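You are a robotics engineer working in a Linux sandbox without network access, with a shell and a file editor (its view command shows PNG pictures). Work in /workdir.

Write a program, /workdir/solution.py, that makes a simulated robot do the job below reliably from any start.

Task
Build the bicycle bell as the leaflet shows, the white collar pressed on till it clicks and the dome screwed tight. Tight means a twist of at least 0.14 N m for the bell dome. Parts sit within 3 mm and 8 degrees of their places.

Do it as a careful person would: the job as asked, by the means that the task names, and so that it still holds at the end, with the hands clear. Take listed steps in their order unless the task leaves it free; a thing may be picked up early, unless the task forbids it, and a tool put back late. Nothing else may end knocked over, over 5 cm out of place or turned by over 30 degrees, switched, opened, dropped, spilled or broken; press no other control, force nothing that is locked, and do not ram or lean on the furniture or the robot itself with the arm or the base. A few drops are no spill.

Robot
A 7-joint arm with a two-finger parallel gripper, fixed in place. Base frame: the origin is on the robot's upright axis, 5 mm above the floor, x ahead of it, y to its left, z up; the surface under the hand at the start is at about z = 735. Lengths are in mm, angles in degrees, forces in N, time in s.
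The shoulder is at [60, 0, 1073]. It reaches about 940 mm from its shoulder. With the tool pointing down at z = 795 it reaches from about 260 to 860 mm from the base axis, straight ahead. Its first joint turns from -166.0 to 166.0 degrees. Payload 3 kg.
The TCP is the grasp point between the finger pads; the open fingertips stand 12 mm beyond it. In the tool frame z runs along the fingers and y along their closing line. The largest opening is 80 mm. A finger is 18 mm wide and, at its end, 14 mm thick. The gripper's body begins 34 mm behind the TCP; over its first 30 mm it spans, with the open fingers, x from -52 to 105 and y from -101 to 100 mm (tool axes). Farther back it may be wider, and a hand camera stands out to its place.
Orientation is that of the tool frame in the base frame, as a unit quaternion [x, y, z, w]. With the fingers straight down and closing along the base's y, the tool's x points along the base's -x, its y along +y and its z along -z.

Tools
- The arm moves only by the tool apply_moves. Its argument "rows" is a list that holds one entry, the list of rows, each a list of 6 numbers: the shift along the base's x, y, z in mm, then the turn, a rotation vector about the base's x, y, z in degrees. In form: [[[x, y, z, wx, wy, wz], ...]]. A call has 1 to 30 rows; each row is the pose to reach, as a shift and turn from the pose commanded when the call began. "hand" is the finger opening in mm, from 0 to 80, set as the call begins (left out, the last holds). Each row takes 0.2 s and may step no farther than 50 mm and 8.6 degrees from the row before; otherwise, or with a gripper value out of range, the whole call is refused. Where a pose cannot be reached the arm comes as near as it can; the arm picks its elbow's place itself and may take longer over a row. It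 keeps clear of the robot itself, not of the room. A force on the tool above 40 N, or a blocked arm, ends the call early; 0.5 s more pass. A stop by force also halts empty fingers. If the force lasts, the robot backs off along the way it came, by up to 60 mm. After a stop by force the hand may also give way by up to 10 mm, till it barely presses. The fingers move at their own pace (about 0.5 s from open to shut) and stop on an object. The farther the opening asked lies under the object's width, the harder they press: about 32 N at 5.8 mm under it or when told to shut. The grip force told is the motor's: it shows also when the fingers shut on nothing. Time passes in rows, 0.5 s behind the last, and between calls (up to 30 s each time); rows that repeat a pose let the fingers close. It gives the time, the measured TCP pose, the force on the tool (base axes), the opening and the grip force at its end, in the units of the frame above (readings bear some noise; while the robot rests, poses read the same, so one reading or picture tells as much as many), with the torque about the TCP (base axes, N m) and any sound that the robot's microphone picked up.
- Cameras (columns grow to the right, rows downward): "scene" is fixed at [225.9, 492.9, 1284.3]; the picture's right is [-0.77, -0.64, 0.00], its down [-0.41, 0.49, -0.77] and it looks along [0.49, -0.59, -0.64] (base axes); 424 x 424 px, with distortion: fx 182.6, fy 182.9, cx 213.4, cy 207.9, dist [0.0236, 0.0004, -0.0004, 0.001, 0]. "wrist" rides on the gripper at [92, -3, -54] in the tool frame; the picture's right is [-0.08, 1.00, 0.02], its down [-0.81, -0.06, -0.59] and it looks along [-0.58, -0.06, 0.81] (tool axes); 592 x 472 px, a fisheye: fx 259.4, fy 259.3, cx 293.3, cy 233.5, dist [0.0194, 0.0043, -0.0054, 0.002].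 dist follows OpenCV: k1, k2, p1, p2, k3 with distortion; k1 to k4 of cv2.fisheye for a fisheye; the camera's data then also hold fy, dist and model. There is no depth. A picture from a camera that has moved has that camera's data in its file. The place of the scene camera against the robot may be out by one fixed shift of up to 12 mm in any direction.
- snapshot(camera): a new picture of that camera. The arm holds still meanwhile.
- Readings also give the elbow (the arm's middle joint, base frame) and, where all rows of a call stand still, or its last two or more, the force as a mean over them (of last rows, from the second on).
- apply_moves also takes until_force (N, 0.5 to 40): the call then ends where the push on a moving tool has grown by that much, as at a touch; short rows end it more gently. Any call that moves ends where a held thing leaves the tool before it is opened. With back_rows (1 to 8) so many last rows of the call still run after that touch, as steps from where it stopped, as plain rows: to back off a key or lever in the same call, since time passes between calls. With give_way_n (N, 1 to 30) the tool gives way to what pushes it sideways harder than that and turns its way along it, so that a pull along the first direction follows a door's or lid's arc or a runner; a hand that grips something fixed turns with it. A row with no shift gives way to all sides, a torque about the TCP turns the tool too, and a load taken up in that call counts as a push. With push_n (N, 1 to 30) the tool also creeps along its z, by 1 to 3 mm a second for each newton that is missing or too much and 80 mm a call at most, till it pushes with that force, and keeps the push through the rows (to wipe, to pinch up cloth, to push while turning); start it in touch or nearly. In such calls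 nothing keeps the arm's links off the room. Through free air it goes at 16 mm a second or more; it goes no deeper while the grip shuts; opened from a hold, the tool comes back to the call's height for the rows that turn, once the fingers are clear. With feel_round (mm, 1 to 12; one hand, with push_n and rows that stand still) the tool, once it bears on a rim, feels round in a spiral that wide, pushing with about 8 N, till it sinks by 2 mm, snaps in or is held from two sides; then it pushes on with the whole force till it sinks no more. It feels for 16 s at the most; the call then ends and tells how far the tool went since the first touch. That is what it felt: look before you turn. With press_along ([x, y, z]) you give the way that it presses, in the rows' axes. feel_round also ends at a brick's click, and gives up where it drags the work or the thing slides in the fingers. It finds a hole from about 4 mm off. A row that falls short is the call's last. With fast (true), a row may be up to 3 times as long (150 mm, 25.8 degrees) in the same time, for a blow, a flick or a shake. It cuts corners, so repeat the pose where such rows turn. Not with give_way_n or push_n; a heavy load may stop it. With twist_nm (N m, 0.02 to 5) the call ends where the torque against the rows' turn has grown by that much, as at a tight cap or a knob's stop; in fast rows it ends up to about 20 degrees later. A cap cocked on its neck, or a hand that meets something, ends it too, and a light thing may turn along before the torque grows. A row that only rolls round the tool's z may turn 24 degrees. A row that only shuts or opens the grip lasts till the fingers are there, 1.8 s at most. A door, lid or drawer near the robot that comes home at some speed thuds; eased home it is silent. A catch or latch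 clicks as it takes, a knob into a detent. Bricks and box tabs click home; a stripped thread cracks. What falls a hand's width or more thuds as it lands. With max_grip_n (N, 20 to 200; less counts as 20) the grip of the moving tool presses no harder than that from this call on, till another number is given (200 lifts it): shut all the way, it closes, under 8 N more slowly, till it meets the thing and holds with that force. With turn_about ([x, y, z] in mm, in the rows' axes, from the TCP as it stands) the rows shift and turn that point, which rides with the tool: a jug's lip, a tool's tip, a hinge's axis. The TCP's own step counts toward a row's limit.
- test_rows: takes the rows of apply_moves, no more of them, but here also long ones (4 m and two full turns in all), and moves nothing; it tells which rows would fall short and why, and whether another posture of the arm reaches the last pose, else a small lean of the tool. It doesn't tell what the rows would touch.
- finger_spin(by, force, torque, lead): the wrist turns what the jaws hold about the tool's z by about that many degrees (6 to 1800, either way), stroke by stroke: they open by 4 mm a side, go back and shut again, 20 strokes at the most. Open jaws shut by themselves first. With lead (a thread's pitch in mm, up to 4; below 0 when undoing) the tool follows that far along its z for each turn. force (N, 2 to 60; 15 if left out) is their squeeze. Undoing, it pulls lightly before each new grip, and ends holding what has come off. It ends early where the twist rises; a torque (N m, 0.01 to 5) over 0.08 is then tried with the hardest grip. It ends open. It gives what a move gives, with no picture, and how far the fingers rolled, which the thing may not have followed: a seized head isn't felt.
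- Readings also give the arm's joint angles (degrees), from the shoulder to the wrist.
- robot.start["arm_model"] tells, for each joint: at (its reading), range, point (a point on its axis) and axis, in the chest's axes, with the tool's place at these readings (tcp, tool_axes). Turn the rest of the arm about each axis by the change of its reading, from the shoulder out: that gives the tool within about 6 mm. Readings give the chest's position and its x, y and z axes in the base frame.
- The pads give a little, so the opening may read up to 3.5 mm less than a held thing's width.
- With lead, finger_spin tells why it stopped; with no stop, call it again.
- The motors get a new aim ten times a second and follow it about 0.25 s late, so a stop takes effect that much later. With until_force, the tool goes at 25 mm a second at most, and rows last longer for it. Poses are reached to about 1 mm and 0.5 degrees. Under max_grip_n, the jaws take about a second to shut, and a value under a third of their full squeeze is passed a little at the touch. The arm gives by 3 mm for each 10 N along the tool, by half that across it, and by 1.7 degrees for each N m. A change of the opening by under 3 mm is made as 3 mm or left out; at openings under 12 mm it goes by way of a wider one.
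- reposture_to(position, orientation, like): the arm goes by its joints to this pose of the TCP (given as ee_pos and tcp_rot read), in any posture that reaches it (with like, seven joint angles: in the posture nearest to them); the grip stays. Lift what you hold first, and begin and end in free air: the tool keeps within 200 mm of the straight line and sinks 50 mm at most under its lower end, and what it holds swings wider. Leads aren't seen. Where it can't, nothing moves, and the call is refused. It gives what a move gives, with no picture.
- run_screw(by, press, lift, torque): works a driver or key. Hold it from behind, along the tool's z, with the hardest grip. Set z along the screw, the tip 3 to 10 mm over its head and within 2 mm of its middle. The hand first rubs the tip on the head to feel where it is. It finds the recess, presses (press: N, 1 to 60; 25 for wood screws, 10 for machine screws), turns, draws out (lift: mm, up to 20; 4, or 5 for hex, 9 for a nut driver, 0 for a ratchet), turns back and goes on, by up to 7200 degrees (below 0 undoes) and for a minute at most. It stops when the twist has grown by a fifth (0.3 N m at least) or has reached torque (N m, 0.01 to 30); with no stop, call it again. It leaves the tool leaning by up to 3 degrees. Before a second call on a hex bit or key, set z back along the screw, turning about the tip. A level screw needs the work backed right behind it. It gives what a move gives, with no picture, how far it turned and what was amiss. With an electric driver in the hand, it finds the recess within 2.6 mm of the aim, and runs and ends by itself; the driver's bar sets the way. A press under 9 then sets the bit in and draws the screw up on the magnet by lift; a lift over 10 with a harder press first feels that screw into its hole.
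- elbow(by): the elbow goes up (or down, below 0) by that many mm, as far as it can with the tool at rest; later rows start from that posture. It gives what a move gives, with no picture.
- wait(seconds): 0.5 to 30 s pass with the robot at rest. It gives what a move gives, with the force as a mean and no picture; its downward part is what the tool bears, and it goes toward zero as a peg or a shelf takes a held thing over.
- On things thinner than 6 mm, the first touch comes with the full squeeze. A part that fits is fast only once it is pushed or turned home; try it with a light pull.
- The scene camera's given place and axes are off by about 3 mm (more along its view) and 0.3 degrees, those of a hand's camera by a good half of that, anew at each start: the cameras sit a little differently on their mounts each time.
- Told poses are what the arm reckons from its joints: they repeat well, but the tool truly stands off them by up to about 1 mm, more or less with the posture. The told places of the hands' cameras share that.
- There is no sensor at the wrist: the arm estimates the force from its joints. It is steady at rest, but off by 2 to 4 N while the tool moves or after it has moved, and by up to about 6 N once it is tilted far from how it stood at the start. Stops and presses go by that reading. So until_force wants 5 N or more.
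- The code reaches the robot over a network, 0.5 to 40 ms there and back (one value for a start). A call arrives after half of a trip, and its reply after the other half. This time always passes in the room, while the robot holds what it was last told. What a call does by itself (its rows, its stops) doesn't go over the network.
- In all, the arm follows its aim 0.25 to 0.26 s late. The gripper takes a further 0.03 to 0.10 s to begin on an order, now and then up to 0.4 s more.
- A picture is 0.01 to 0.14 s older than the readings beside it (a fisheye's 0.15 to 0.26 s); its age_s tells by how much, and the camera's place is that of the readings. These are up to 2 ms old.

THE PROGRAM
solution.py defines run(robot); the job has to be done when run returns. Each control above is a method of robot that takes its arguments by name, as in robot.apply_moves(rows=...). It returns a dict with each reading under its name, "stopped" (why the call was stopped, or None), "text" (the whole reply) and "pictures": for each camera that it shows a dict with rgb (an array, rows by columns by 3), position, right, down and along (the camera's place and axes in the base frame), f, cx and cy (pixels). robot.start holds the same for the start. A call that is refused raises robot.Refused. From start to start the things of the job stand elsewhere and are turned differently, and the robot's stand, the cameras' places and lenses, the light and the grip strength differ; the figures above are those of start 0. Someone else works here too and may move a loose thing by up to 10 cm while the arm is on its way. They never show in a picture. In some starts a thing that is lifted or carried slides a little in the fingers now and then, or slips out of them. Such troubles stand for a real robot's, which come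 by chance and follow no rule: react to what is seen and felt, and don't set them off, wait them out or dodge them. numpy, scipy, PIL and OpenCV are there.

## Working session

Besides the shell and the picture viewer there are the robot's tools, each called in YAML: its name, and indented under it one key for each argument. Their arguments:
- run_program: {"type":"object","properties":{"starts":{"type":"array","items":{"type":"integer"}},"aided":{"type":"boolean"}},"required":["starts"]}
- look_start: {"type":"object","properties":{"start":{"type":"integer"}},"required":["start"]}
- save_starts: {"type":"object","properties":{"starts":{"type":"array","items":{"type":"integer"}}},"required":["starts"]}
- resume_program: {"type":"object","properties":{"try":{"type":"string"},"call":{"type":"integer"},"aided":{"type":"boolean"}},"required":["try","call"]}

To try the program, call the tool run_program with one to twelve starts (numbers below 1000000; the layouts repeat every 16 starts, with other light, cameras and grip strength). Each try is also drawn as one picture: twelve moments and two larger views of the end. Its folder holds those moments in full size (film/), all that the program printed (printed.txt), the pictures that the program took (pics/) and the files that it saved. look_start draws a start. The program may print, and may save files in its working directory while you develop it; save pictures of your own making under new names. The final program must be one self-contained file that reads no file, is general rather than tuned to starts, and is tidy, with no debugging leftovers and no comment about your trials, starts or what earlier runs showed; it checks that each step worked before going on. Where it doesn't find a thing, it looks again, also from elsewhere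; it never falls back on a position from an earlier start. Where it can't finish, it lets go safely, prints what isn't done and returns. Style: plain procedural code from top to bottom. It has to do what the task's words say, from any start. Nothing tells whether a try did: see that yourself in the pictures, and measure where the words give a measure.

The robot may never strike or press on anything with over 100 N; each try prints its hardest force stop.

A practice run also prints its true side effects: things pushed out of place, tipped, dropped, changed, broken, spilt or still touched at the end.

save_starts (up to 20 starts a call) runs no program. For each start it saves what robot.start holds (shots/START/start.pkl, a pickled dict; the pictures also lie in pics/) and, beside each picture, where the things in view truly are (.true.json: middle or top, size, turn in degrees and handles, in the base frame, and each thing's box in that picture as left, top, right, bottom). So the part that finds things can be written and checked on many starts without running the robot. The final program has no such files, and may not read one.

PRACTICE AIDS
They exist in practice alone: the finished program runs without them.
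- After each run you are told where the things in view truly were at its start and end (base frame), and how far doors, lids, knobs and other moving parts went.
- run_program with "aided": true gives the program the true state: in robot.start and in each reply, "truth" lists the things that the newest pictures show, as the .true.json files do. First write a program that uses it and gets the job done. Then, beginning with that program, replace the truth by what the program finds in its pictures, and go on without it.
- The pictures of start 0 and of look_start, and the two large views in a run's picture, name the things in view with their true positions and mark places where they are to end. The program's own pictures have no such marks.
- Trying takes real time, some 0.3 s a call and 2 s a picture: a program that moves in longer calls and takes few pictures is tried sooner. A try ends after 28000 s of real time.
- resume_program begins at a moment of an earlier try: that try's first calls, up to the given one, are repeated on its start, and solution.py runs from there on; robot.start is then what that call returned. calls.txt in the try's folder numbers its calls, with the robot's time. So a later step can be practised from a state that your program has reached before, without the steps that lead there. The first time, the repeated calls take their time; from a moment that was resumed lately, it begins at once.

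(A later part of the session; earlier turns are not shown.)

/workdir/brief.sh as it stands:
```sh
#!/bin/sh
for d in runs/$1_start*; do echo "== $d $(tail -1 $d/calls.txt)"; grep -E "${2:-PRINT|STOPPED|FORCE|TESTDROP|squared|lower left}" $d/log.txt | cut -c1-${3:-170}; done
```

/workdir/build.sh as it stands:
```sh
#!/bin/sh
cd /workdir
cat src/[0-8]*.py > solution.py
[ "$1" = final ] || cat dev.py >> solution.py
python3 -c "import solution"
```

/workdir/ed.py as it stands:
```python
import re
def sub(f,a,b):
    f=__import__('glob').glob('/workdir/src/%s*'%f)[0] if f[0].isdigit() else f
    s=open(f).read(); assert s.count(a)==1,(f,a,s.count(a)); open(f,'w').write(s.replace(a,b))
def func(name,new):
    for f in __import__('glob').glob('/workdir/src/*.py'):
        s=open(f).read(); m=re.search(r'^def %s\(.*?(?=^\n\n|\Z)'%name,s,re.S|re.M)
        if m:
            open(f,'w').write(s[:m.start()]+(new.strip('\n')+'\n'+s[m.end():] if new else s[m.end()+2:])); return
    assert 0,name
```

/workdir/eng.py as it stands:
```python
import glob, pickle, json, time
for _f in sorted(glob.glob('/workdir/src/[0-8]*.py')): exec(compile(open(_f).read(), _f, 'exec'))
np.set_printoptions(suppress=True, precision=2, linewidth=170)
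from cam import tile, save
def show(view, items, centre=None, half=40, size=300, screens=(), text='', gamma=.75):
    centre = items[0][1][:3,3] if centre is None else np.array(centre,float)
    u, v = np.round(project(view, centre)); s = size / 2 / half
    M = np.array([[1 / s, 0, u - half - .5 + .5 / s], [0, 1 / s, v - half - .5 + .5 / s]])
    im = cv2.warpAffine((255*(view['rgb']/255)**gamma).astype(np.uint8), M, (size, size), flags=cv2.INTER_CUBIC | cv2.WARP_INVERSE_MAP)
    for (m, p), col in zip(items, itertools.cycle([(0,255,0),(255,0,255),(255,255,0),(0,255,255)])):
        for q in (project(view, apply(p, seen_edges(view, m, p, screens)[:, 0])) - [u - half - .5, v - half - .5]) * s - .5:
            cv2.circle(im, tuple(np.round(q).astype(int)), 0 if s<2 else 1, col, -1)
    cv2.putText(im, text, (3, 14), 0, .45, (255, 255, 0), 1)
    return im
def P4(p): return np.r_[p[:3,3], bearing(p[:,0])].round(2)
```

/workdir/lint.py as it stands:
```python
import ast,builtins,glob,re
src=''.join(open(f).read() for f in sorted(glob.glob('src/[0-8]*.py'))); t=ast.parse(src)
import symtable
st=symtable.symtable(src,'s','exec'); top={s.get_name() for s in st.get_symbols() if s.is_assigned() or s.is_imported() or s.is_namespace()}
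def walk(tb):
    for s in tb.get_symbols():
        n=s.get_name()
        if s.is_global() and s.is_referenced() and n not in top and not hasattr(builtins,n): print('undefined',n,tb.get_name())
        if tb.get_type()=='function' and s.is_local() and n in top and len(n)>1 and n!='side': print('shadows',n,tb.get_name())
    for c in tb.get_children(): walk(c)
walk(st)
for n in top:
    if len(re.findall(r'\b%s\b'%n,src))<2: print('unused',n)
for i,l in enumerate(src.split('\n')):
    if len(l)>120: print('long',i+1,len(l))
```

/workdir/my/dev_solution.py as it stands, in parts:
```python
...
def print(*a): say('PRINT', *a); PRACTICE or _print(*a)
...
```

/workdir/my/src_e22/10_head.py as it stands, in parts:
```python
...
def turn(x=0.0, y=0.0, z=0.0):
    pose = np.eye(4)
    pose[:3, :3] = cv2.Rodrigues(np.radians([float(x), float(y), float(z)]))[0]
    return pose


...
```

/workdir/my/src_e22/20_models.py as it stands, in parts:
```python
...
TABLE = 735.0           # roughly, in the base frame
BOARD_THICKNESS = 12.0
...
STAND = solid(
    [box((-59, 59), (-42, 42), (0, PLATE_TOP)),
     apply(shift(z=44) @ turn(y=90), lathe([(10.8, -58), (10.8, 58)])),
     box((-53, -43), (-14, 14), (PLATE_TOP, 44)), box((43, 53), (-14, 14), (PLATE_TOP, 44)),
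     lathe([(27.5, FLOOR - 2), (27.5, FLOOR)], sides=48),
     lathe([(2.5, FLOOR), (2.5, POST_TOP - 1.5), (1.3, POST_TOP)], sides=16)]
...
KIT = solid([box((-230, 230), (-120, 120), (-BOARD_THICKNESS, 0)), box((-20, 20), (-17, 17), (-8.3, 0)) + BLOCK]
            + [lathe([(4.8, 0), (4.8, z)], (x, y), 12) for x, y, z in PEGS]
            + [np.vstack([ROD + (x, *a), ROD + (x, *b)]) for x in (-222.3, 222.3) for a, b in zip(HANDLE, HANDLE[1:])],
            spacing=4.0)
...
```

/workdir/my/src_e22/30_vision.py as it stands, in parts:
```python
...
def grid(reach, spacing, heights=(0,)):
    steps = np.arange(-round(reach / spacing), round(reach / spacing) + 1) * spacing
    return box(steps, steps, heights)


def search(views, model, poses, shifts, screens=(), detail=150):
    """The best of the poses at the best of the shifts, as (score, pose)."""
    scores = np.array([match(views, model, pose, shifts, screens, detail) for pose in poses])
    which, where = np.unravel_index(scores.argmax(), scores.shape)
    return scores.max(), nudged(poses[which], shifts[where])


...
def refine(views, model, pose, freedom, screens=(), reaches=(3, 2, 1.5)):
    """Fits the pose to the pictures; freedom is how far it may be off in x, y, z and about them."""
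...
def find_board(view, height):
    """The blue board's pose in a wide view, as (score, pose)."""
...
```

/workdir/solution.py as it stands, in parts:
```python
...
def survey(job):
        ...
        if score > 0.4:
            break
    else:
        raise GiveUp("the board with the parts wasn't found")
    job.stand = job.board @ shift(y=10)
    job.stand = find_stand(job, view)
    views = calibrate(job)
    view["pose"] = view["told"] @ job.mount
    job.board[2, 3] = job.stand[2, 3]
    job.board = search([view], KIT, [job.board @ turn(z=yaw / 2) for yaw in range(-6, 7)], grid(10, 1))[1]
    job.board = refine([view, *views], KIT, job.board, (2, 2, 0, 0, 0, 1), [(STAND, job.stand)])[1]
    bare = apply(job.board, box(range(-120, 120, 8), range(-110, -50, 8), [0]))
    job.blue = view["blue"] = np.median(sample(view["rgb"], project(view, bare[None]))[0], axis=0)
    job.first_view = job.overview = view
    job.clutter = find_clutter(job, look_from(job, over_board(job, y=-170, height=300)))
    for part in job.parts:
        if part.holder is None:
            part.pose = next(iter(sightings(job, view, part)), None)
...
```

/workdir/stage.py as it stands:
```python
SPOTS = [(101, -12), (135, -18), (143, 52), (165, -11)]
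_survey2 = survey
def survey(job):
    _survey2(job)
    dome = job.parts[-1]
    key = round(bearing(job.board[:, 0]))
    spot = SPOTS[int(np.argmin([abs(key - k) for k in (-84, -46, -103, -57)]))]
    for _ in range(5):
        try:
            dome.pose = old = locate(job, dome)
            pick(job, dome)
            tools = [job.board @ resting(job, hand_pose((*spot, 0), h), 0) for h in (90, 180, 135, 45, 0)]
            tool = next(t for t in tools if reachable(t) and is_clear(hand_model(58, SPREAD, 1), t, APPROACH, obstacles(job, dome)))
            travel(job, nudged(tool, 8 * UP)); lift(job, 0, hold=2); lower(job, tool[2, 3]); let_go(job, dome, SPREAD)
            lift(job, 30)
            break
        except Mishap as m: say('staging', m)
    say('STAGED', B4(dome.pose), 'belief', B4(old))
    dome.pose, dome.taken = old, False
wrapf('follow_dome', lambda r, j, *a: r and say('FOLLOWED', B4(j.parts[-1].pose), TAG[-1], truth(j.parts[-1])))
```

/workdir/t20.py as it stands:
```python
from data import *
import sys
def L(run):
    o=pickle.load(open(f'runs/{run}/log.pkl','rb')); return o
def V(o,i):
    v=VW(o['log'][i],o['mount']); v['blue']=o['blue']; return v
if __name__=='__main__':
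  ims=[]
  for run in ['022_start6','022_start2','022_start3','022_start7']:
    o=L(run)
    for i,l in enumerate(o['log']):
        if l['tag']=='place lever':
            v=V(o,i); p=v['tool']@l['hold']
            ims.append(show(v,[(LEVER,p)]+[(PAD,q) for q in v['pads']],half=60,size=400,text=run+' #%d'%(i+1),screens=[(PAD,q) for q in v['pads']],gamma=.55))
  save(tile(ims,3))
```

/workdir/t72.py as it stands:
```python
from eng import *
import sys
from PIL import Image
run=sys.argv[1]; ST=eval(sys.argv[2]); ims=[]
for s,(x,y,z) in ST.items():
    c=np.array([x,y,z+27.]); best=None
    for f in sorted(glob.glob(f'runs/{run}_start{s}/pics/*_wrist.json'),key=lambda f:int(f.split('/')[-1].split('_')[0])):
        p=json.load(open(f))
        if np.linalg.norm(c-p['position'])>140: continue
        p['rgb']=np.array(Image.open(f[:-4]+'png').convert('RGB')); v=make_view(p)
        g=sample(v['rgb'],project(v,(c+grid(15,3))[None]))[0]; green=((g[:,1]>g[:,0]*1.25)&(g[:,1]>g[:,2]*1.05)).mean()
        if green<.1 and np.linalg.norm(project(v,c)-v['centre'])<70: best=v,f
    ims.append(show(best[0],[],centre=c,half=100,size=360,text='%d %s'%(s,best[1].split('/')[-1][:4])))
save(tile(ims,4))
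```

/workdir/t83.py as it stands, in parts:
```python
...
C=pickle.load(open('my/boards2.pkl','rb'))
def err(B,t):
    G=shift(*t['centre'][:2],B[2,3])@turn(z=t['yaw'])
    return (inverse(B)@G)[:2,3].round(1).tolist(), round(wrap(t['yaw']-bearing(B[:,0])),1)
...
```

```bash
cd /workdir && cat > t85.py <<'EOF'
from t83 import *
E=[];t0=time.time()
for name,o,t in C[int(sys.argv[1])::2]:
    st=o['log'][7]['stand']; first,view,*views=[V(o,i) for i in range(0,6)]; sc=[(STAND,st)]
    B=find_board(dict(first,pose=first['told']),TABLE+BOARD_THICKNESS)[1]; z1=B[2,3]-st[2,3]
    s,B=find_board(dict(view,pose=view['told']),B[2,3]); z2=B[2,3]-st[2,3]; B[2,3]=st[2,3]
    row=[err(B,t)]
    B2=find_board(view,st[2,3])[1]; z3=B2[2,3]-st[2,3]; B2[2,3]=st[2,3]; row.append(err(B2,t))
    for b,vs,det in ((B,[view],150),(B,[view,*views],150),(B2,[view],150)):
        b=search(vs,KIT,[b@turn(z=yaw/2) for yaw in range(-6,7)],grid(10,1),(),det)[1]
        row.append(err(refine([view,*views],KIT,b,(2,2,0,0,0,1),sc)[1],t))
    E.append([[*e[0],e[1]] for e in row])
    if np.abs(np.array(E[-1])[2:]).max()>2.5 or np.abs(E[-1][:2]).max()>6: print(name,'%.2f z %.0f %.0f %.0f'%(s,z1,z2,z3),np.array(E[-1]).tolist(),flush=True)
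E=np.array(E); print('std',E.std(0).round(2).tolist(),'max',np.abs(E).max(0).tolist(),'%.1f s each'%((time.time()-t0)/len(E)))
EOF
(OMP_NUM_THREADS=1 timeout 560 python3 t85.py 0 > my/o0.txt 2>&1 &  OMP_NUM_THREADS=1 timeout 560 python3 t85.py 1 > my/o1.txt 2>&1; wait); cat my/o0.txt my/o1.txt
```

```text
034_start53 0.86 z -3 -2 -1 [[-3.5, 0.4, 0.4], [-2.1, 1.2, 0.3], [-2.4, 0.7, 0.3], [-2.6, 0.7, 0.4], [-2.4, 0.7, 0.3]]
035_start37 0.64 z 9 12 -2 [[1.7, 10.1, 1.9], [3.2, -0.1, 0.1], [2.6, 0.3, 0.2], [2.3, 0.7, 0.2], [2.5, 0.2, 0.1]]
038_start83 0.75 z 4 1 -2 [[6.5, 1.0, 0.3], [-0.6, 0.5, 0.1], [-1.2, 0.4, 0.0], [-1.3, 0.3, 0.1], [-1.2, 0.4, 0.0]]
std [[2.22, 2.01, 0.47], [1.04, 0.95, 0.3], [0.89, 0.76, 0.3], [0.86, 0.71, 0.3], [0.87, 0.75, 0.3]] max [[6.5, 10.1, 1.9], [3.2, 1.8, 0.6], [2.6, 1.5, 0.6], [2.6, 1.2, 0.6], [2.5, 1.4, 0.6]] 2.1 s each
033_start37 0.64 z 9 11 -3 [[2.4, 10.0, 1.8], [3.3, -0.3, 0.1], [2.2, 0.3, 0.2], [1.9, 0.8, 0.3], [2.1, 0.5, 0.2]]
034_start37 0.62 z 8 10 -2 [[2.5, 9.4, 1.6], [3.2, -0.2, 0.1], [2.2, -0.1, 0.1], [2.2, 0.6, 0.1], [1.9, 0.0, 0.1]]
034_start48 0.61 z 14 10 0 [[-4.7, 8.3, 0.1], [-0.6, 0.6, -0.2], [-0.1, 0.1, -0.1], [-0.2, 0.1, -0.1], [-0.3, 0.1, -0.1]]
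035_start48 0.69 z 13 8 -1 [[-9.6, 7.8, 0.1], [-0.1, 1.6, 0.0], [-0.3, 0.6, 0.0], [-0.6, 0.6, 0.1], [-0.3, 0.6, 0.0]]
048_start204 0.64 z 8 6 -2 [[-12.2, 8.5, 0.3], [0.4, 1.2, -0.3], [-3.9, 0.6, -0.5], [-4.2, 0.2, -0.3], [-0.1, 0.3, -0.3]]
std [[3.05, 3.42, 0.49], [1.17, 0.71, 0.32], [1.16, 0.48, 0.32], [1.17, 0.47, 0.32], [0.94, 0.47, 0.32]] max [[12.2, 10.0, 1.8], [3.3, 1.6, 0.6], [3.9, 1.0, 0.6], [4.2, 0.9, 0.6], [2.1, 1.1, 0.6]] 2.0 s each
```

```bash
cd /workdir && cat > e24.py <<'EOF'
from ed import *
sub('50', """    job.board[2, 3] = job.stand[2, 3]
""", """    job.board = find_board(view, job.stand[2, 3])[1]
    job.board[2, 3] = job.stand[2, 3]
""")
EOF
python3 e24.py && sed -i 's/^SPOTS = .*/SPOTS = [(106, -11), (108, -13), (143, 52), (200, -35)]/; s/for h in (90, 180, 135, 45, 0)\]/for h in (90, 180, 135, *range(0, 360, 5))]/' stage.py && ./build.sh && cat stage.py >> solution.py && python3 -c "import solution"
```

```text
(no output)
```

run_program:
  starts: [5119,200,204]
  aided: true

```text
start 5119: the program ran to its end; ended at 1046 s after 728 calls; force stops 0; side effects: none; picture: runs/049_start5119/film.png
truly, at the start (base frame, mm): thumb lever middle [619.0, 403.0, 770.0], turned -34.0 degrees; gear wheel middle [722.0, 376.0, 768.0], turned -98.0 degrees; striker arm middle [716.0, 439.0, 773.0], turned -94.0 degrees; bell dome middle [750.0, 103.0, 767.0], turned 146.0 degrees; bell stand middle [693.0, 268.0, 799.0], turned -84.0 degrees; bell kit board middle [683.0, 267.0, 767.0], turned -84.0 degrees
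truly, at the end (base frame, mm): thumb lever middle [681.0, 284.0, 824.0], turned -84.0 degrees; bell dome middle [694.0, 268.0, 834.0], turned 41.0 degrees; bell stand middle [694.0, 268.0, 799.0], turned -84.0 degrees; bell kit board middle [684.0, 267.0, 767.0], turned -84.0 degrees; bell leaflet middle [916.0, 297.0, 876.0], turned -84.0 degrees
dome: tight at 0.23 N m
The bell is built.

start 200: the program ran to its end; ended at 1028 s after 708 calls; force stops 0; side effects: none; picture: runs/049_start200/film.png
truly, at the start (base frame, mm): thumb lever middle [425.0, 560.0, 766.0], turned 39.0 degrees; gear wheel middle [537.0, 580.0, 764.0], turned -49.0 degrees; striker arm middle [493.0, 626.0, 769.0], turned 54.0 degrees; bell dome middle [695.0, 348.0, 763.0], turned -15.0 degrees; bell stand middle [581.0, 477.0, 796.0], turned -46.0 degrees; bell kit board middle [574.0, 470.0, 764.0], turned -46.0 degrees
truly, at the end (base frame, mm): thumb lever middle [562.0, 481.0, 820.0], turned -45.0 degrees; bell dome middle [582.0, 476.0, 830.0], turned 51.0 degrees; bell stand middle [582.0, 476.0, 796.0], turned -46.0 degrees; bell kit board middle [574.0, 470.0, 764.0], turned -46.0 degrees; bell leaflet middle [780.0, 603.0, 873.0], turned -47.0 degrees
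dome: tight at 0.47 N m
The bell is built.

start 204: the program ran to its end; ended at 1085 s after 751 calls; force stops 0; side effects: none; picture: runs/049_start204/film.png
truly, at the start (base frame, mm): thumb lever middle [493.0, 501.0, 761.0], turned -19.0 degrees; gear wheel middle [599.0, 516.0, 759.0], turned -54.0 degrees; striker arm middle [564.0, 568.0, 764.0], turned -19.0 degrees; bell dome middle [807.0, 253.0, 758.0], turned -120.0 degrees; bell stand middle [623.0, 406.0, 790.0], turned -57.0 degrees; bell kit board middle [614.0, 401.0, 759.0], turned -57.0 degrees
truly, at the end (base frame, mm): thumb lever middle [603.0, 415.0, 815.0], turned -57.0 degrees; bell dome middle [622.0, 407.0, 825.0], turned -163.0 degrees; bell stand middle [622.0, 407.0, 790.0], turned -57.0 degrees; bell kit board middle [614.0, 401.0, 759.0], turned -57.0 degrees; bell leaflet middle [811.0, 529.0, 868.0], turned -57.0 degrees
dome: it has to be put down and taken another way
dome: tight at 0.47 N m
The bell is built.
```

```bash
cd /workdir && ./brief.sh 049 "STAGED|FOLLOWED|PRINT|STOPPED|FORCE|inspect (dome|right)|resisted" 200; ./build.sh final && python3 lint.py; diff my/solution_run047.py solution.py
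```

```text
== runs/049_start200 708 1028.2 s apply_moves
  64.1 inspect dome 0.73 [170.1, 3.8, 0.0, 46.1, 0.0] #10 [([170.3, 3.4, 11.4], 31, 0)]
 104.8 STAGED [107.8, -12.8, 3.8, 34.8, 0.2] belief [170.1, 3.8, 0.0, 46.1, 0.0]
 338.2 FOLLOWED [107.8, -12.3, 0.0, 46.1, 0.0] inspect left ring [([107.7, -12.7, 11.4], 16, 0)]
 418.9 inspect right ring 0.79 [105.8, -54.5, 10.1, 46.1, 0.0] #39 [([105.0, -54.5, 12.4], 13, 0)]
 617.9 inspect dome 0.70 [107.8, -12.4, 0.0, 46.1, 0.0] #57 [([107.7, -12.7, 11.4], 16, 0)]
 996.4 resisted 1439.6000000000006 [0.24, 0.18, 0.12, 0.15, 0.42] 0.025
1023.1 resisted 1440.8000000000006 [0.18, 0.12, 0.15, 0.42, 0.4] 0.03
1025.2 PRINT dome: tight at 0.47 N m
1025.2 PRINT The bell is built.
== runs/049_start204 751 1084.5 s apply_moves
  73.8 inspect dome 0.55 [228.3, 80.6, 0.0, 56.9, 0.0] #10 [([228.6, 81.0, 10.7], -63, 0)]
 101.3 FORCE [-0.6, -5.1, 13.6] survey [203.3, -32.9, 30.5]
 103.0 FORCE [-0.4, -5.2, 13.2] survey [203.3, -32.9, 30.5]
 104.1 FORCE [1.5, -5.6, 13.1] survey [203.3, -32.7, 29.4]
 105.0 FORCE [2.6, -7.1, 9.8] survey [203.9, -32.3, 26.6]
 105.9 FORCE [1.8, -7.1, 9.6] survey [204.0, -32.2, 26.3]
 106.8 FORCE [1.4, -7.8, 11.4] survey [204.1, -32.3, 25.5]
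 107.8 FORCE [3.0, -6.9, 11.9] survey [204.1, -32.3, 25.3]
 108.7 FORCE [1.8, -7.4, 14.5] survey [203.8, -32.1, 24.8]
 109.6 FORCE [1.1, -7.6, 16.1] survey [203.8, -32.1, 24.7]
 110.5 FORCE [0.3, -7.9, 18.0] survey [203.8, -32.1, 24.6]
 111.4 FORCE [0.1, -6.8, 20.2] survey [203.8, -31.8, 24.1]
 112.3 FORCE [3.3, -5.7, 13.3] survey [203.8, -31.8, 24.0]
 116.3 STAGED [204.0, -31.5, 11.2, 59.3, 1.1] belief [228.3, 80.6, 0.0, 56.9, 0.0]
 341.3 FOLLOWED [204.8, -29.6, 22.2, 56.9, 180.0] inspect left ring [([201.4, -33.8, 25.7], -61, 37)]
 422.0 inspect right ring 0.72 [106.7, -54.4, 10.1, 56.9, 0.0] #39 [([106.8, -54.4, 11.7], 180, 0)]
 620.1 inspect dome 0.65 [205.9, -28.5, 17.5, -18.4, 40.9] #57 [([201.4, -33.8, 25.7], -61, 37)]
 643.1 PRINT dome: it has to be put down and taken another way
 698.5 inspect dome 0.74 [84.3, -97.4, 0.0, 56.9, 0.0] #63 [([84.7, -97.3, 10.7], -114, 0)]
1054.2 resisted 1440.8000000000006 [0.26, 0.26, 0.28, 0.26, 0.58] 0.01
1079.5 resisted 1442.0000000000007 [0.26, 0.28, 0.26, 0.58, 0.38] 0.01
1081.5 PRINT dome: tight at 0.47 N m
1081.5 PRINT The bell is built.
== runs/049_start5119 728 1045.8 s apply_moves
  64.5 inspect dome 0.71 [169.8, 51.4, 0.0, 84.3, 0.0] #10 [([169.0, 50.7, 11.1], -130, 0)]
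 109.0 STAGED [105.8, -10.9, 1.7, 5.0, 0.7] belief [169.8, 51.4, 0.0, 84.3, 0.0]
 339.8 FOLLOWED [105.9, -11.2, 0.0, 84.3, 0.0] inspect left ring [([105.5, -11.3, 11.1], 151, 0)]
 424.1 inspect right ring 0.66 [107.3, -53.7, 10.1, 84.3, 0.0] #39 [([107.3, -53.7, 12.1], -4, 0), ([-17.0, 10.0, 74.1], 0, 1)]
 631.2 inspect dome 0.64 [105.6, -11.1, 0.0, 84.3, 0.0] #57 [([105.5, -11.3, 11.1], 151, 0)]
1015.6 resisted 1434.8000000000002 [0.15, 0.09, 0.04, 0.29, 0.3] -0.04
1040.7 resisted 1436.0000000000002 [0.09, 0.04, 0.29, 0.3, 0.22] -0.04
1042.7 PRINT dome: tight at 0.23 N m
1042.7 PRINT The bell is built.
unused run
894a895
>     job.board = find_board(view, job.stand[2, 3])[1]
1055a1057,1060
>         if 1 < tilt_of(pose) < 15:
>             merit, flat = identify(job, views, part, middle(part, pose), 5)
>             if merit > score - 0.06 and tilt_of(flat) < 1:
>                 pose = flat
```

run_program:
  starts: [300,301,302,303,304,305,306,307,308,309,310,311]

```text
start 300: the program ran to its end; ended at 1022 s after 744 calls; force stops 0; side effects: none; picture: runs/050_start300/film.png
truly, at the start (base frame, mm): thumb lever middle [493.0, 501.0, 767.0], turned -19.0 degrees; gear wheel middle [599.0, 516.0, 765.0], turned -54.0 degrees; striker arm middle [564.0, 568.0, 770.0], turned -19.0 degrees; bell dome middle [807.0, 253.0, 764.0], turned -120.0 degrees
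truly, at the end (base frame, mm): thumb lever middle [604.0, 414.0, 821.0], turned -58.0 degrees; bell dome middle [623.0, 406.0, 831.0], turned -102.0 degrees; bell stand middle [623.0, 406.0, 796.0], turned -57.0 degrees; bell kit board middle [615.0, 401.0, 764.0], turned -57.0 degrees; bell leaflet middle [811.0, 529.0, 873.0], turned -57.0 degrees
dome: tight at 0.46 N m
The bell is built.

start 301: the program ran to its end; ended at 956 s after 675 calls; force stops 0; side effects: none; picture: runs/050_start301/film.png
truly, at the start (base frame, mm): thumb lever middle [651.0, 317.0, 763.0], turned -77.0 degrees; gear wheel middle [745.0, 265.0, 761.0], turned -108.0 degrees; striker arm middle [747.0, 328.0, 766.0], turned -57.0 degrees; bell dome middle [758.0, 4.0, 760.0], turned 96.0 degrees; folded blue t-shirt middle [606.0, -304.0, 789.0], turned -92.0 degrees; folded blue t-shirt middle [607.0, -303.0, 768.0], turned -91.0 degrees
truly, at the end (base frame, mm): thumb lever middle [691.0, 179.0, 817.0], turned -92.0 degrees; bell dome middle [702.0, 161.0, 827.0], turned 109.0 degrees; bell stand middle [702.0, 161.0, 792.0], turned -92.0 degrees; bell kit board middle [692.0, 161.0, 761.0], turned -92.0 degrees; bell leaflet middle [931.0, 144.0, 869.0], turned -92.0 degrees
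dome: tight at 0.34 N m
The bell is built.

start 302: the program ran to its end; ended at 1012 s after 686 calls; force stops 0; side effects: none; picture: runs/050_start302/film.png
truly, at the start (base frame, mm): thumb lever middle [584.0, 485.0, 765.0], turned 79.0 degrees; gear wheel middle [702.0, 451.0, 763.0], turned -89.0 degrees; striker arm middle [694.0, 513.0, 768.0], turned -6.0 degrees; bell dome middle [751.0, 195.0, 762.0], turned -81.0 degrees; bell stand middle [675.0, 342.0, 794.0], turned -83.0 degrees; bell kit board middle [665.0, 340.0, 763.0], turned -83.0 degrees
truly, at the end (base frame, mm): thumb lever middle [662.0, 358.0, 819.0], turned -84.0 degrees; bell dome middle [675.0, 341.0, 829.0], turned -65.0 degrees; bell stand middle [675.0, 341.0, 794.0], turned -83.0 degrees; bell kit board middle [665.0, 340.0, 763.0], turned -83.0 degrees; bell leaflet middle [898.0, 370.0, 872.0], turned -83.0 degrees
dome: tight at 0.24 N m
The bell is built.

start 303: the program ran to its end; ended at 963 s after 673 calls; force stops 0; side effects: none; picture: runs/050_start303/film.png
truly, at the start (base frame, mm): thumb lever middle [619.0, 403.0, 771.0], turned -34.0 degrees; gear wheel middle [722.0, 376.0, 769.0], turned -98.0 degrees; striker arm middle [716.0, 439.0, 774.0], turned -94.0 degrees; bell dome middle [750.0, 103.0, 768.0], turned 146.0 degrees; bell stand middle [693.0, 268.0, 800.0], turned -84.0 degrees; bell kit board middle [683.0, 267.0, 768.0], turned -84.0 degrees
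truly, at the end (base frame, mm): thumb lever middle [680.0, 283.0, 825.0], turned -85.0 degrees; bell dome middle [694.0, 267.0, 835.0], turned 145.0 degrees; bell stand middle [694.0, 267.0, 800.0], turned -84.0 degrees; bell kit board middle [683.0, 267.0, 768.0], turned -84.0 degrees; bell leaflet middle [916.0, 297.0, 877.0], turned -84.0 degrees
dome: tight at 0.44 N m
The bell is built.

start 304: the program ran to its end; ended at 1033 s after 704 calls; force stops 0; side effects: none; picture: runs/050_start304/film.png
truly, at the start (base frame, mm): thumb lever middle [710.0, 251.0, 770.0], turned -147.0 degrees; gear wheel middle [799.0, 175.0, 768.0], turned 67.0 degrees; striker arm middle [812.0, 236.0, 773.0], turned -24.0 degrees; bell dome middle [766.0, -138.0, 767.0], turned -72.0 degrees
truly, at the end (base frame, mm): thumb lever middle [730.0, 101.0, 824.0], turned -102.0 degrees; bell dome middle [738.0, 81.0, 834.0], turned -61.0 degrees; bell stand middle [738.0, 81.0, 799.0], turned -102.0 degrees; bell kit board middle [728.0, 82.0, 768.0], turned -102.0 degrees; bell leaflet middle [957.0, 34.0, 877.0], turned -102.0 degrees
dome: tight at 0.26 N m
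The bell is built.

start 305: the program ran to its end; ended at 1025 s after 697 calls; force stops 0; side effects: none; picture: runs/050_start305/film.png
truly, at the start (base frame, mm): thumb lever middle [575.0, 387.0, 765.0], turned 171.0 degrees; gear wheel middle [692.0, 403.0, 763.0], turned -40.0 degrees; striker arm middle [650.0, 450.0, 768.0], turned 146.0 degrees; bell dome middle [840.0, 155.0, 762.0], turned 160.0 degrees
truly, at the end (base frame, mm): thumb lever middle [711.0, 303.0, 819.0], turned -46.0 degrees; bell dome middle [731.0, 297.0, 829.0], turned -124.0 degrees; bell stand middle [731.0, 297.0, 795.0], turned -49.0 degrees; bell kit board middle [723.0, 291.0, 763.0], turned -49.0 degrees; bell leaflet middle [896.0, 457.0, 872.0], turned -48.0 degrees
dome: tight at 0.33 N m
The bell is built.

start 306: the program ran to its end; ended at 974 s after 677 calls; force stops 0; side effects: none; picture: runs/050_start306/film.png
truly, at the start (base frame, mm): thumb lever middle [597.0, 533.0, 770.0], turned 2.0 degrees; gear wheel middle [709.0, 478.0, 768.0], turned 81.0 degrees; striker arm middle [701.0, 540.0, 773.0], turned 115.0 degrees; striker ring middle [634.0, 253.0, 768.0], turned -92.0 degrees; striker ring middle [642.0, 198.0, 768.0], turned 96.0 degrees; retaining collar middle [738.0, 275.0, 769.0], turned 8.0 degrees; bell dome middle [696.0, 191.0, 767.0], turned 152.0 degrees; folded blue t-shirt middle [668.0, -106.0, 796.0], turned -82.0 degrees; folded blue t-shirt middle [669.0, -105.0, 774.0], turned -81.0 degrees; folded blue t-shirt middle [674.0, -112.0, 754.0], turned -83.0 degrees
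truly, at the end (base frame, mm): thumb lever middle [670.0, 385.0, 824.0], turned -83.0 degrees; bell dome middle [684.0, 369.0, 834.0], turned -125.0 degrees; bell stand middle [684.0, 369.0, 799.0], turned -82.0 degrees; bell kit board middle [674.0, 367.0, 767.0], turned -82.0 degrees; bell leaflet middle [907.0, 399.0, 876.0], turned -82.0 degrees
dome: tight at 0.49 N m
The bell is built.

start 307: the program ran to its end; ended at 1069 s after 744 calls; force stops 0; side effects: none; picture: runs/050_start307/film.png
truly, at the start (base frame, mm): thumb lever middle [564.0, 549.0, 771.0], turned -128.0 degrees; gear wheel middle [673.0, 505.0, 769.0], turned -85.0 degrees; striker arm middle [665.0, 567.0, 774.0], turned 156.0 degrees; striker ring middle [594.0, 282.0, 769.0], turned 91.0 degrees; striker ring middle [600.0, 226.0, 769.0], turned 100.0 degrees; bell dome middle [654.0, 207.0, 768.0], turned 152.0 degrees; bell stand middle [645.0, 396.0, 800.0], turned -83.0 degrees; bell kit board middle [635.0, 395.0, 769.0], turned -83.0 degrees; folded blue t-shirt middle [621.0, -78.0, 797.0], turned -83.0 degrees
truly, at the end (base frame, mm): thumb lever middle [632.0, 412.0, 825.0], turned -86.0 degrees; bell dome middle [645.0, 396.0, 835.0], turned 107.0 degrees; bell stand middle [645.0, 396.0, 800.0], turned -83.0 degrees; bell kit board middle [635.0, 395.0, 769.0], turned -83.0 degrees; bell leaflet middle [873.0, 423.0, 878.0], turned -82.0 degrees
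dome: it left the fingers
dome: tight at 0.23 N m
The bell is built.

start 308: the program ran to its end; ended at 1052 s after 704 calls; force stops 0; side effects: none; picture: runs/050_start308/film.png
truly, at the start (base frame, mm): thumb lever middle [640.0, 322.0, 770.0], turned 19.0 degrees; gear wheel middle [746.0, 255.0, 768.0], turned -102.0 degrees; striker arm middle [749.0, 318.0, 773.0], turned 129.0 degrees; bell dome middle [739.0, -24.0, 767.0], turned 51.0 degrees
truly, at the end (base frame, mm): thumb lever middle [692.0, 169.0, 824.0], turned -90.0 degrees; bell dome middle [702.0, 151.0, 834.0], turned 52.0 degrees; bell stand middle [702.0, 151.0, 800.0], turned -93.0 degrees; bell kit board middle [692.0, 152.0, 768.0], turned -93.0 degrees; bell leaflet middle [933.0, 190.0, 877.0], turned -93.0 degrees
dome: tight at 0.23 N m
The bell is built.

start 309: the program ran to its end; ended at 980 s after 664 calls; force stops 0; side effects: none; picture: runs/050_start309/film.png
truly, at the start (base frame, mm): thumb lever middle [425.0, 595.0, 758.0], turned -90.0 degrees; striker arm middle [493.0, 672.0, 761.0], turned 163.0 degrees; bell dome middle [697.0, 421.0, 755.0], turned -159.0 degrees
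truly, at the end (base frame, mm): thumb lever middle [562.0, 529.0, 812.0], turned -46.0 degrees; bell dome middle [583.0, 524.0, 822.0], turned -120.0 degrees; bell stand middle [583.0, 524.0, 787.0], turned -46.0 degrees; bell kit board middle [576.0, 517.0, 756.0], turned -45.0 degrees; bell leaflet middle [743.0, 682.0, 864.0], turned -45.0 degrees
dome: tight at 0.38 N m
The bell is built.

start 310: the program ran to its end; ended at 1026 s after 711 calls; force stops 0; side effects: none; picture: runs/050_start310/film.png
truly, at the start (base frame, mm): thumb lever middle [574.0, 458.0, 763.0], turned 116.0 degrees; gear wheel middle [704.0, 436.0, 761.0], turned 103.0 degrees; striker arm middle [692.0, 497.0, 766.0], turned -178.0 degrees; bell dome middle [805.0, 139.0, 760.0], turned -148.0 degrees
truly, at the end (base frame, mm): thumb lever middle [672.0, 340.0, 817.0], turned -80.0 degrees; bell dome middle [687.0, 324.0, 827.0], turned -133.0 degrees; bell stand middle [687.0, 324.0, 792.0], turned -79.0 degrees; bell kit board middle [676.0, 323.0, 761.0], turned -78.0 degrees; bell leaflet middle [900.0, 413.0, 870.0], turned -79.0 degrees
dome: tight at 0.53 N m
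The bell is built.

start 311: the program ran to its end; ended at 984 s after 672 calls; force stops 0; side effects: none; picture: runs/050_start311/film.png
truly, at the start (base frame, mm): thumb lever middle [715.0, 302.0, 770.0], turned -140.0 degrees; gear wheel middle [811.0, 236.0, 768.0], turned -105.0 degrees; striker arm middle [817.0, 299.0, 773.0], turned 80.0 degrees; bell dome middle [740.0, -68.0, 767.0], turned -165.0 degrees; bell stand middle [762.0, 136.0, 800.0], turned -95.0 degrees; bell kit board middle [752.0, 137.0, 768.0], turned -95.0 degrees
truly, at the end (base frame, mm): thumb lever middle [752.0, 154.0, 824.0], turned -92.0 degrees; bell dome middle [762.0, 135.0, 834.0], turned 124.0 degrees; bell stand middle [762.0, 135.0, 800.0], turned -95.0 degrees; bell kit board middle [752.0, 137.0, 768.0], turned -95.0 degrees; bell leaflet middle [985.0, 114.0, 877.0], turned -95.0 degrees
dome: tight at 0.33 N m
The bell is built.
```

```bash
cd /workdir && cp solution.py my/solution_run050.py && OMP_NUM_THREADS=1 python3 t72.py 050 "{300:(623,406,796),301:(702,161,792),302:(675,341,794),303:(694,267,800),304:(738,81,799),305:(731,297,795),306:(684,369,799),307:(645,396,800),308:(702,151,800),309:(583,524,787),310:(687,324,792),311:(762,135,800)}" && cp my/a.png my/inner_050.png; cmp solution.py runs/050_start311/solution.py && echo "same file as tried"; grep -cE "open\(|pickle|truth|json|DROP|STAGED" solution.py; awk 'length>120' solution.py | wc -l
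```

```text
same file as tried
0
0
```

View /workdir/my/inner_050.png

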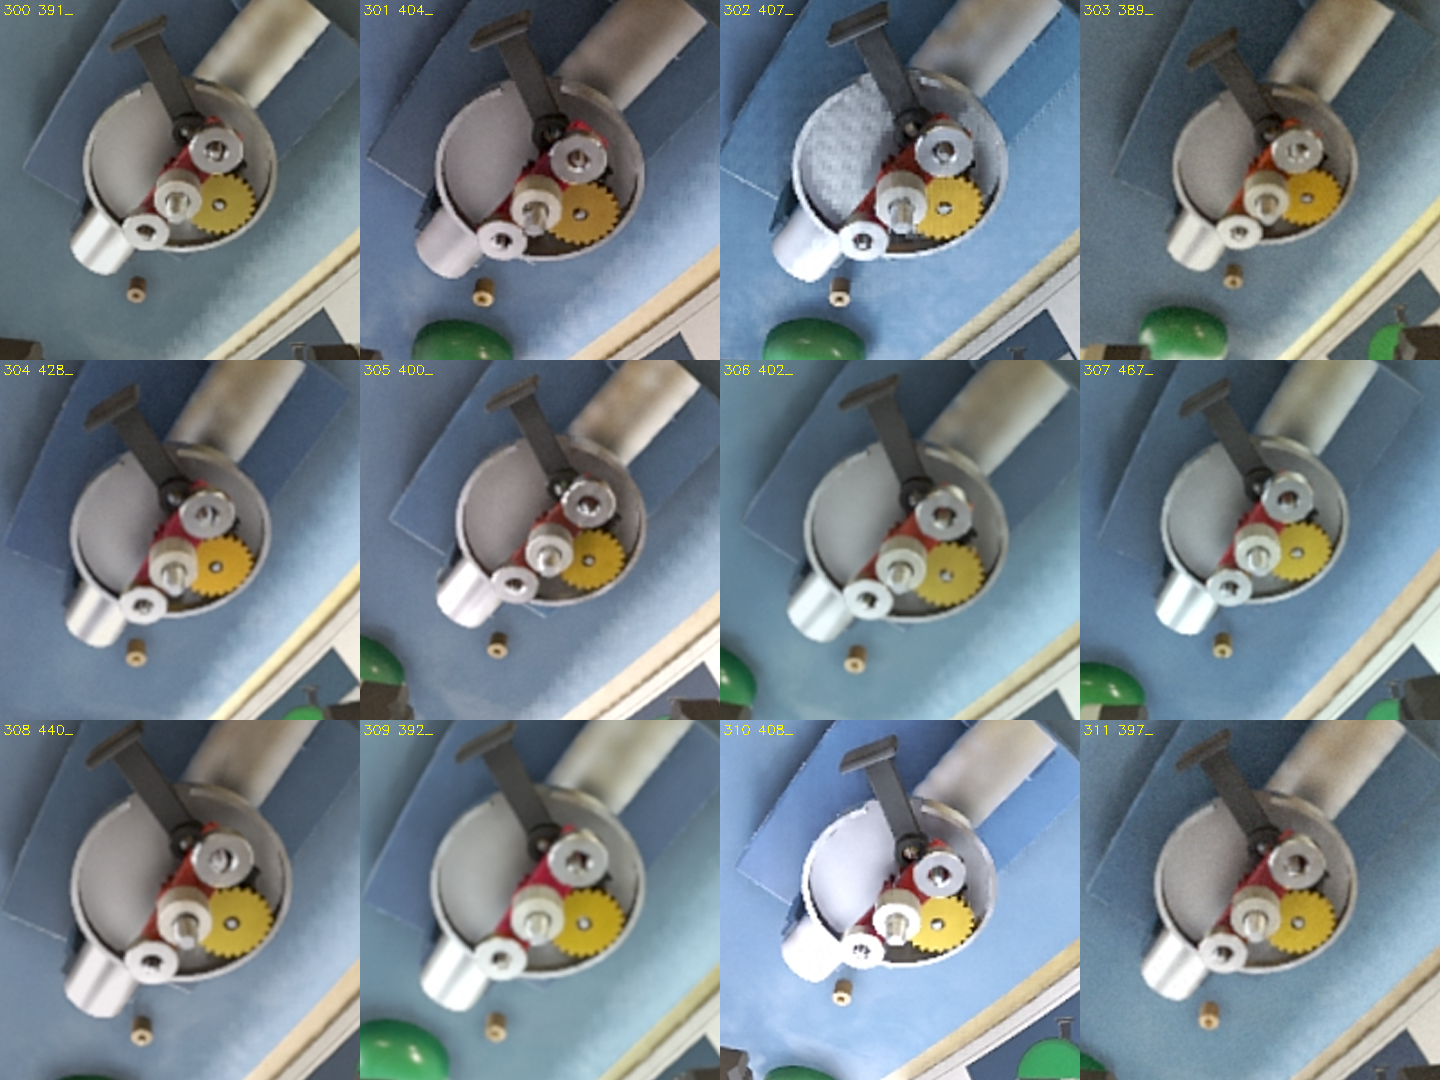

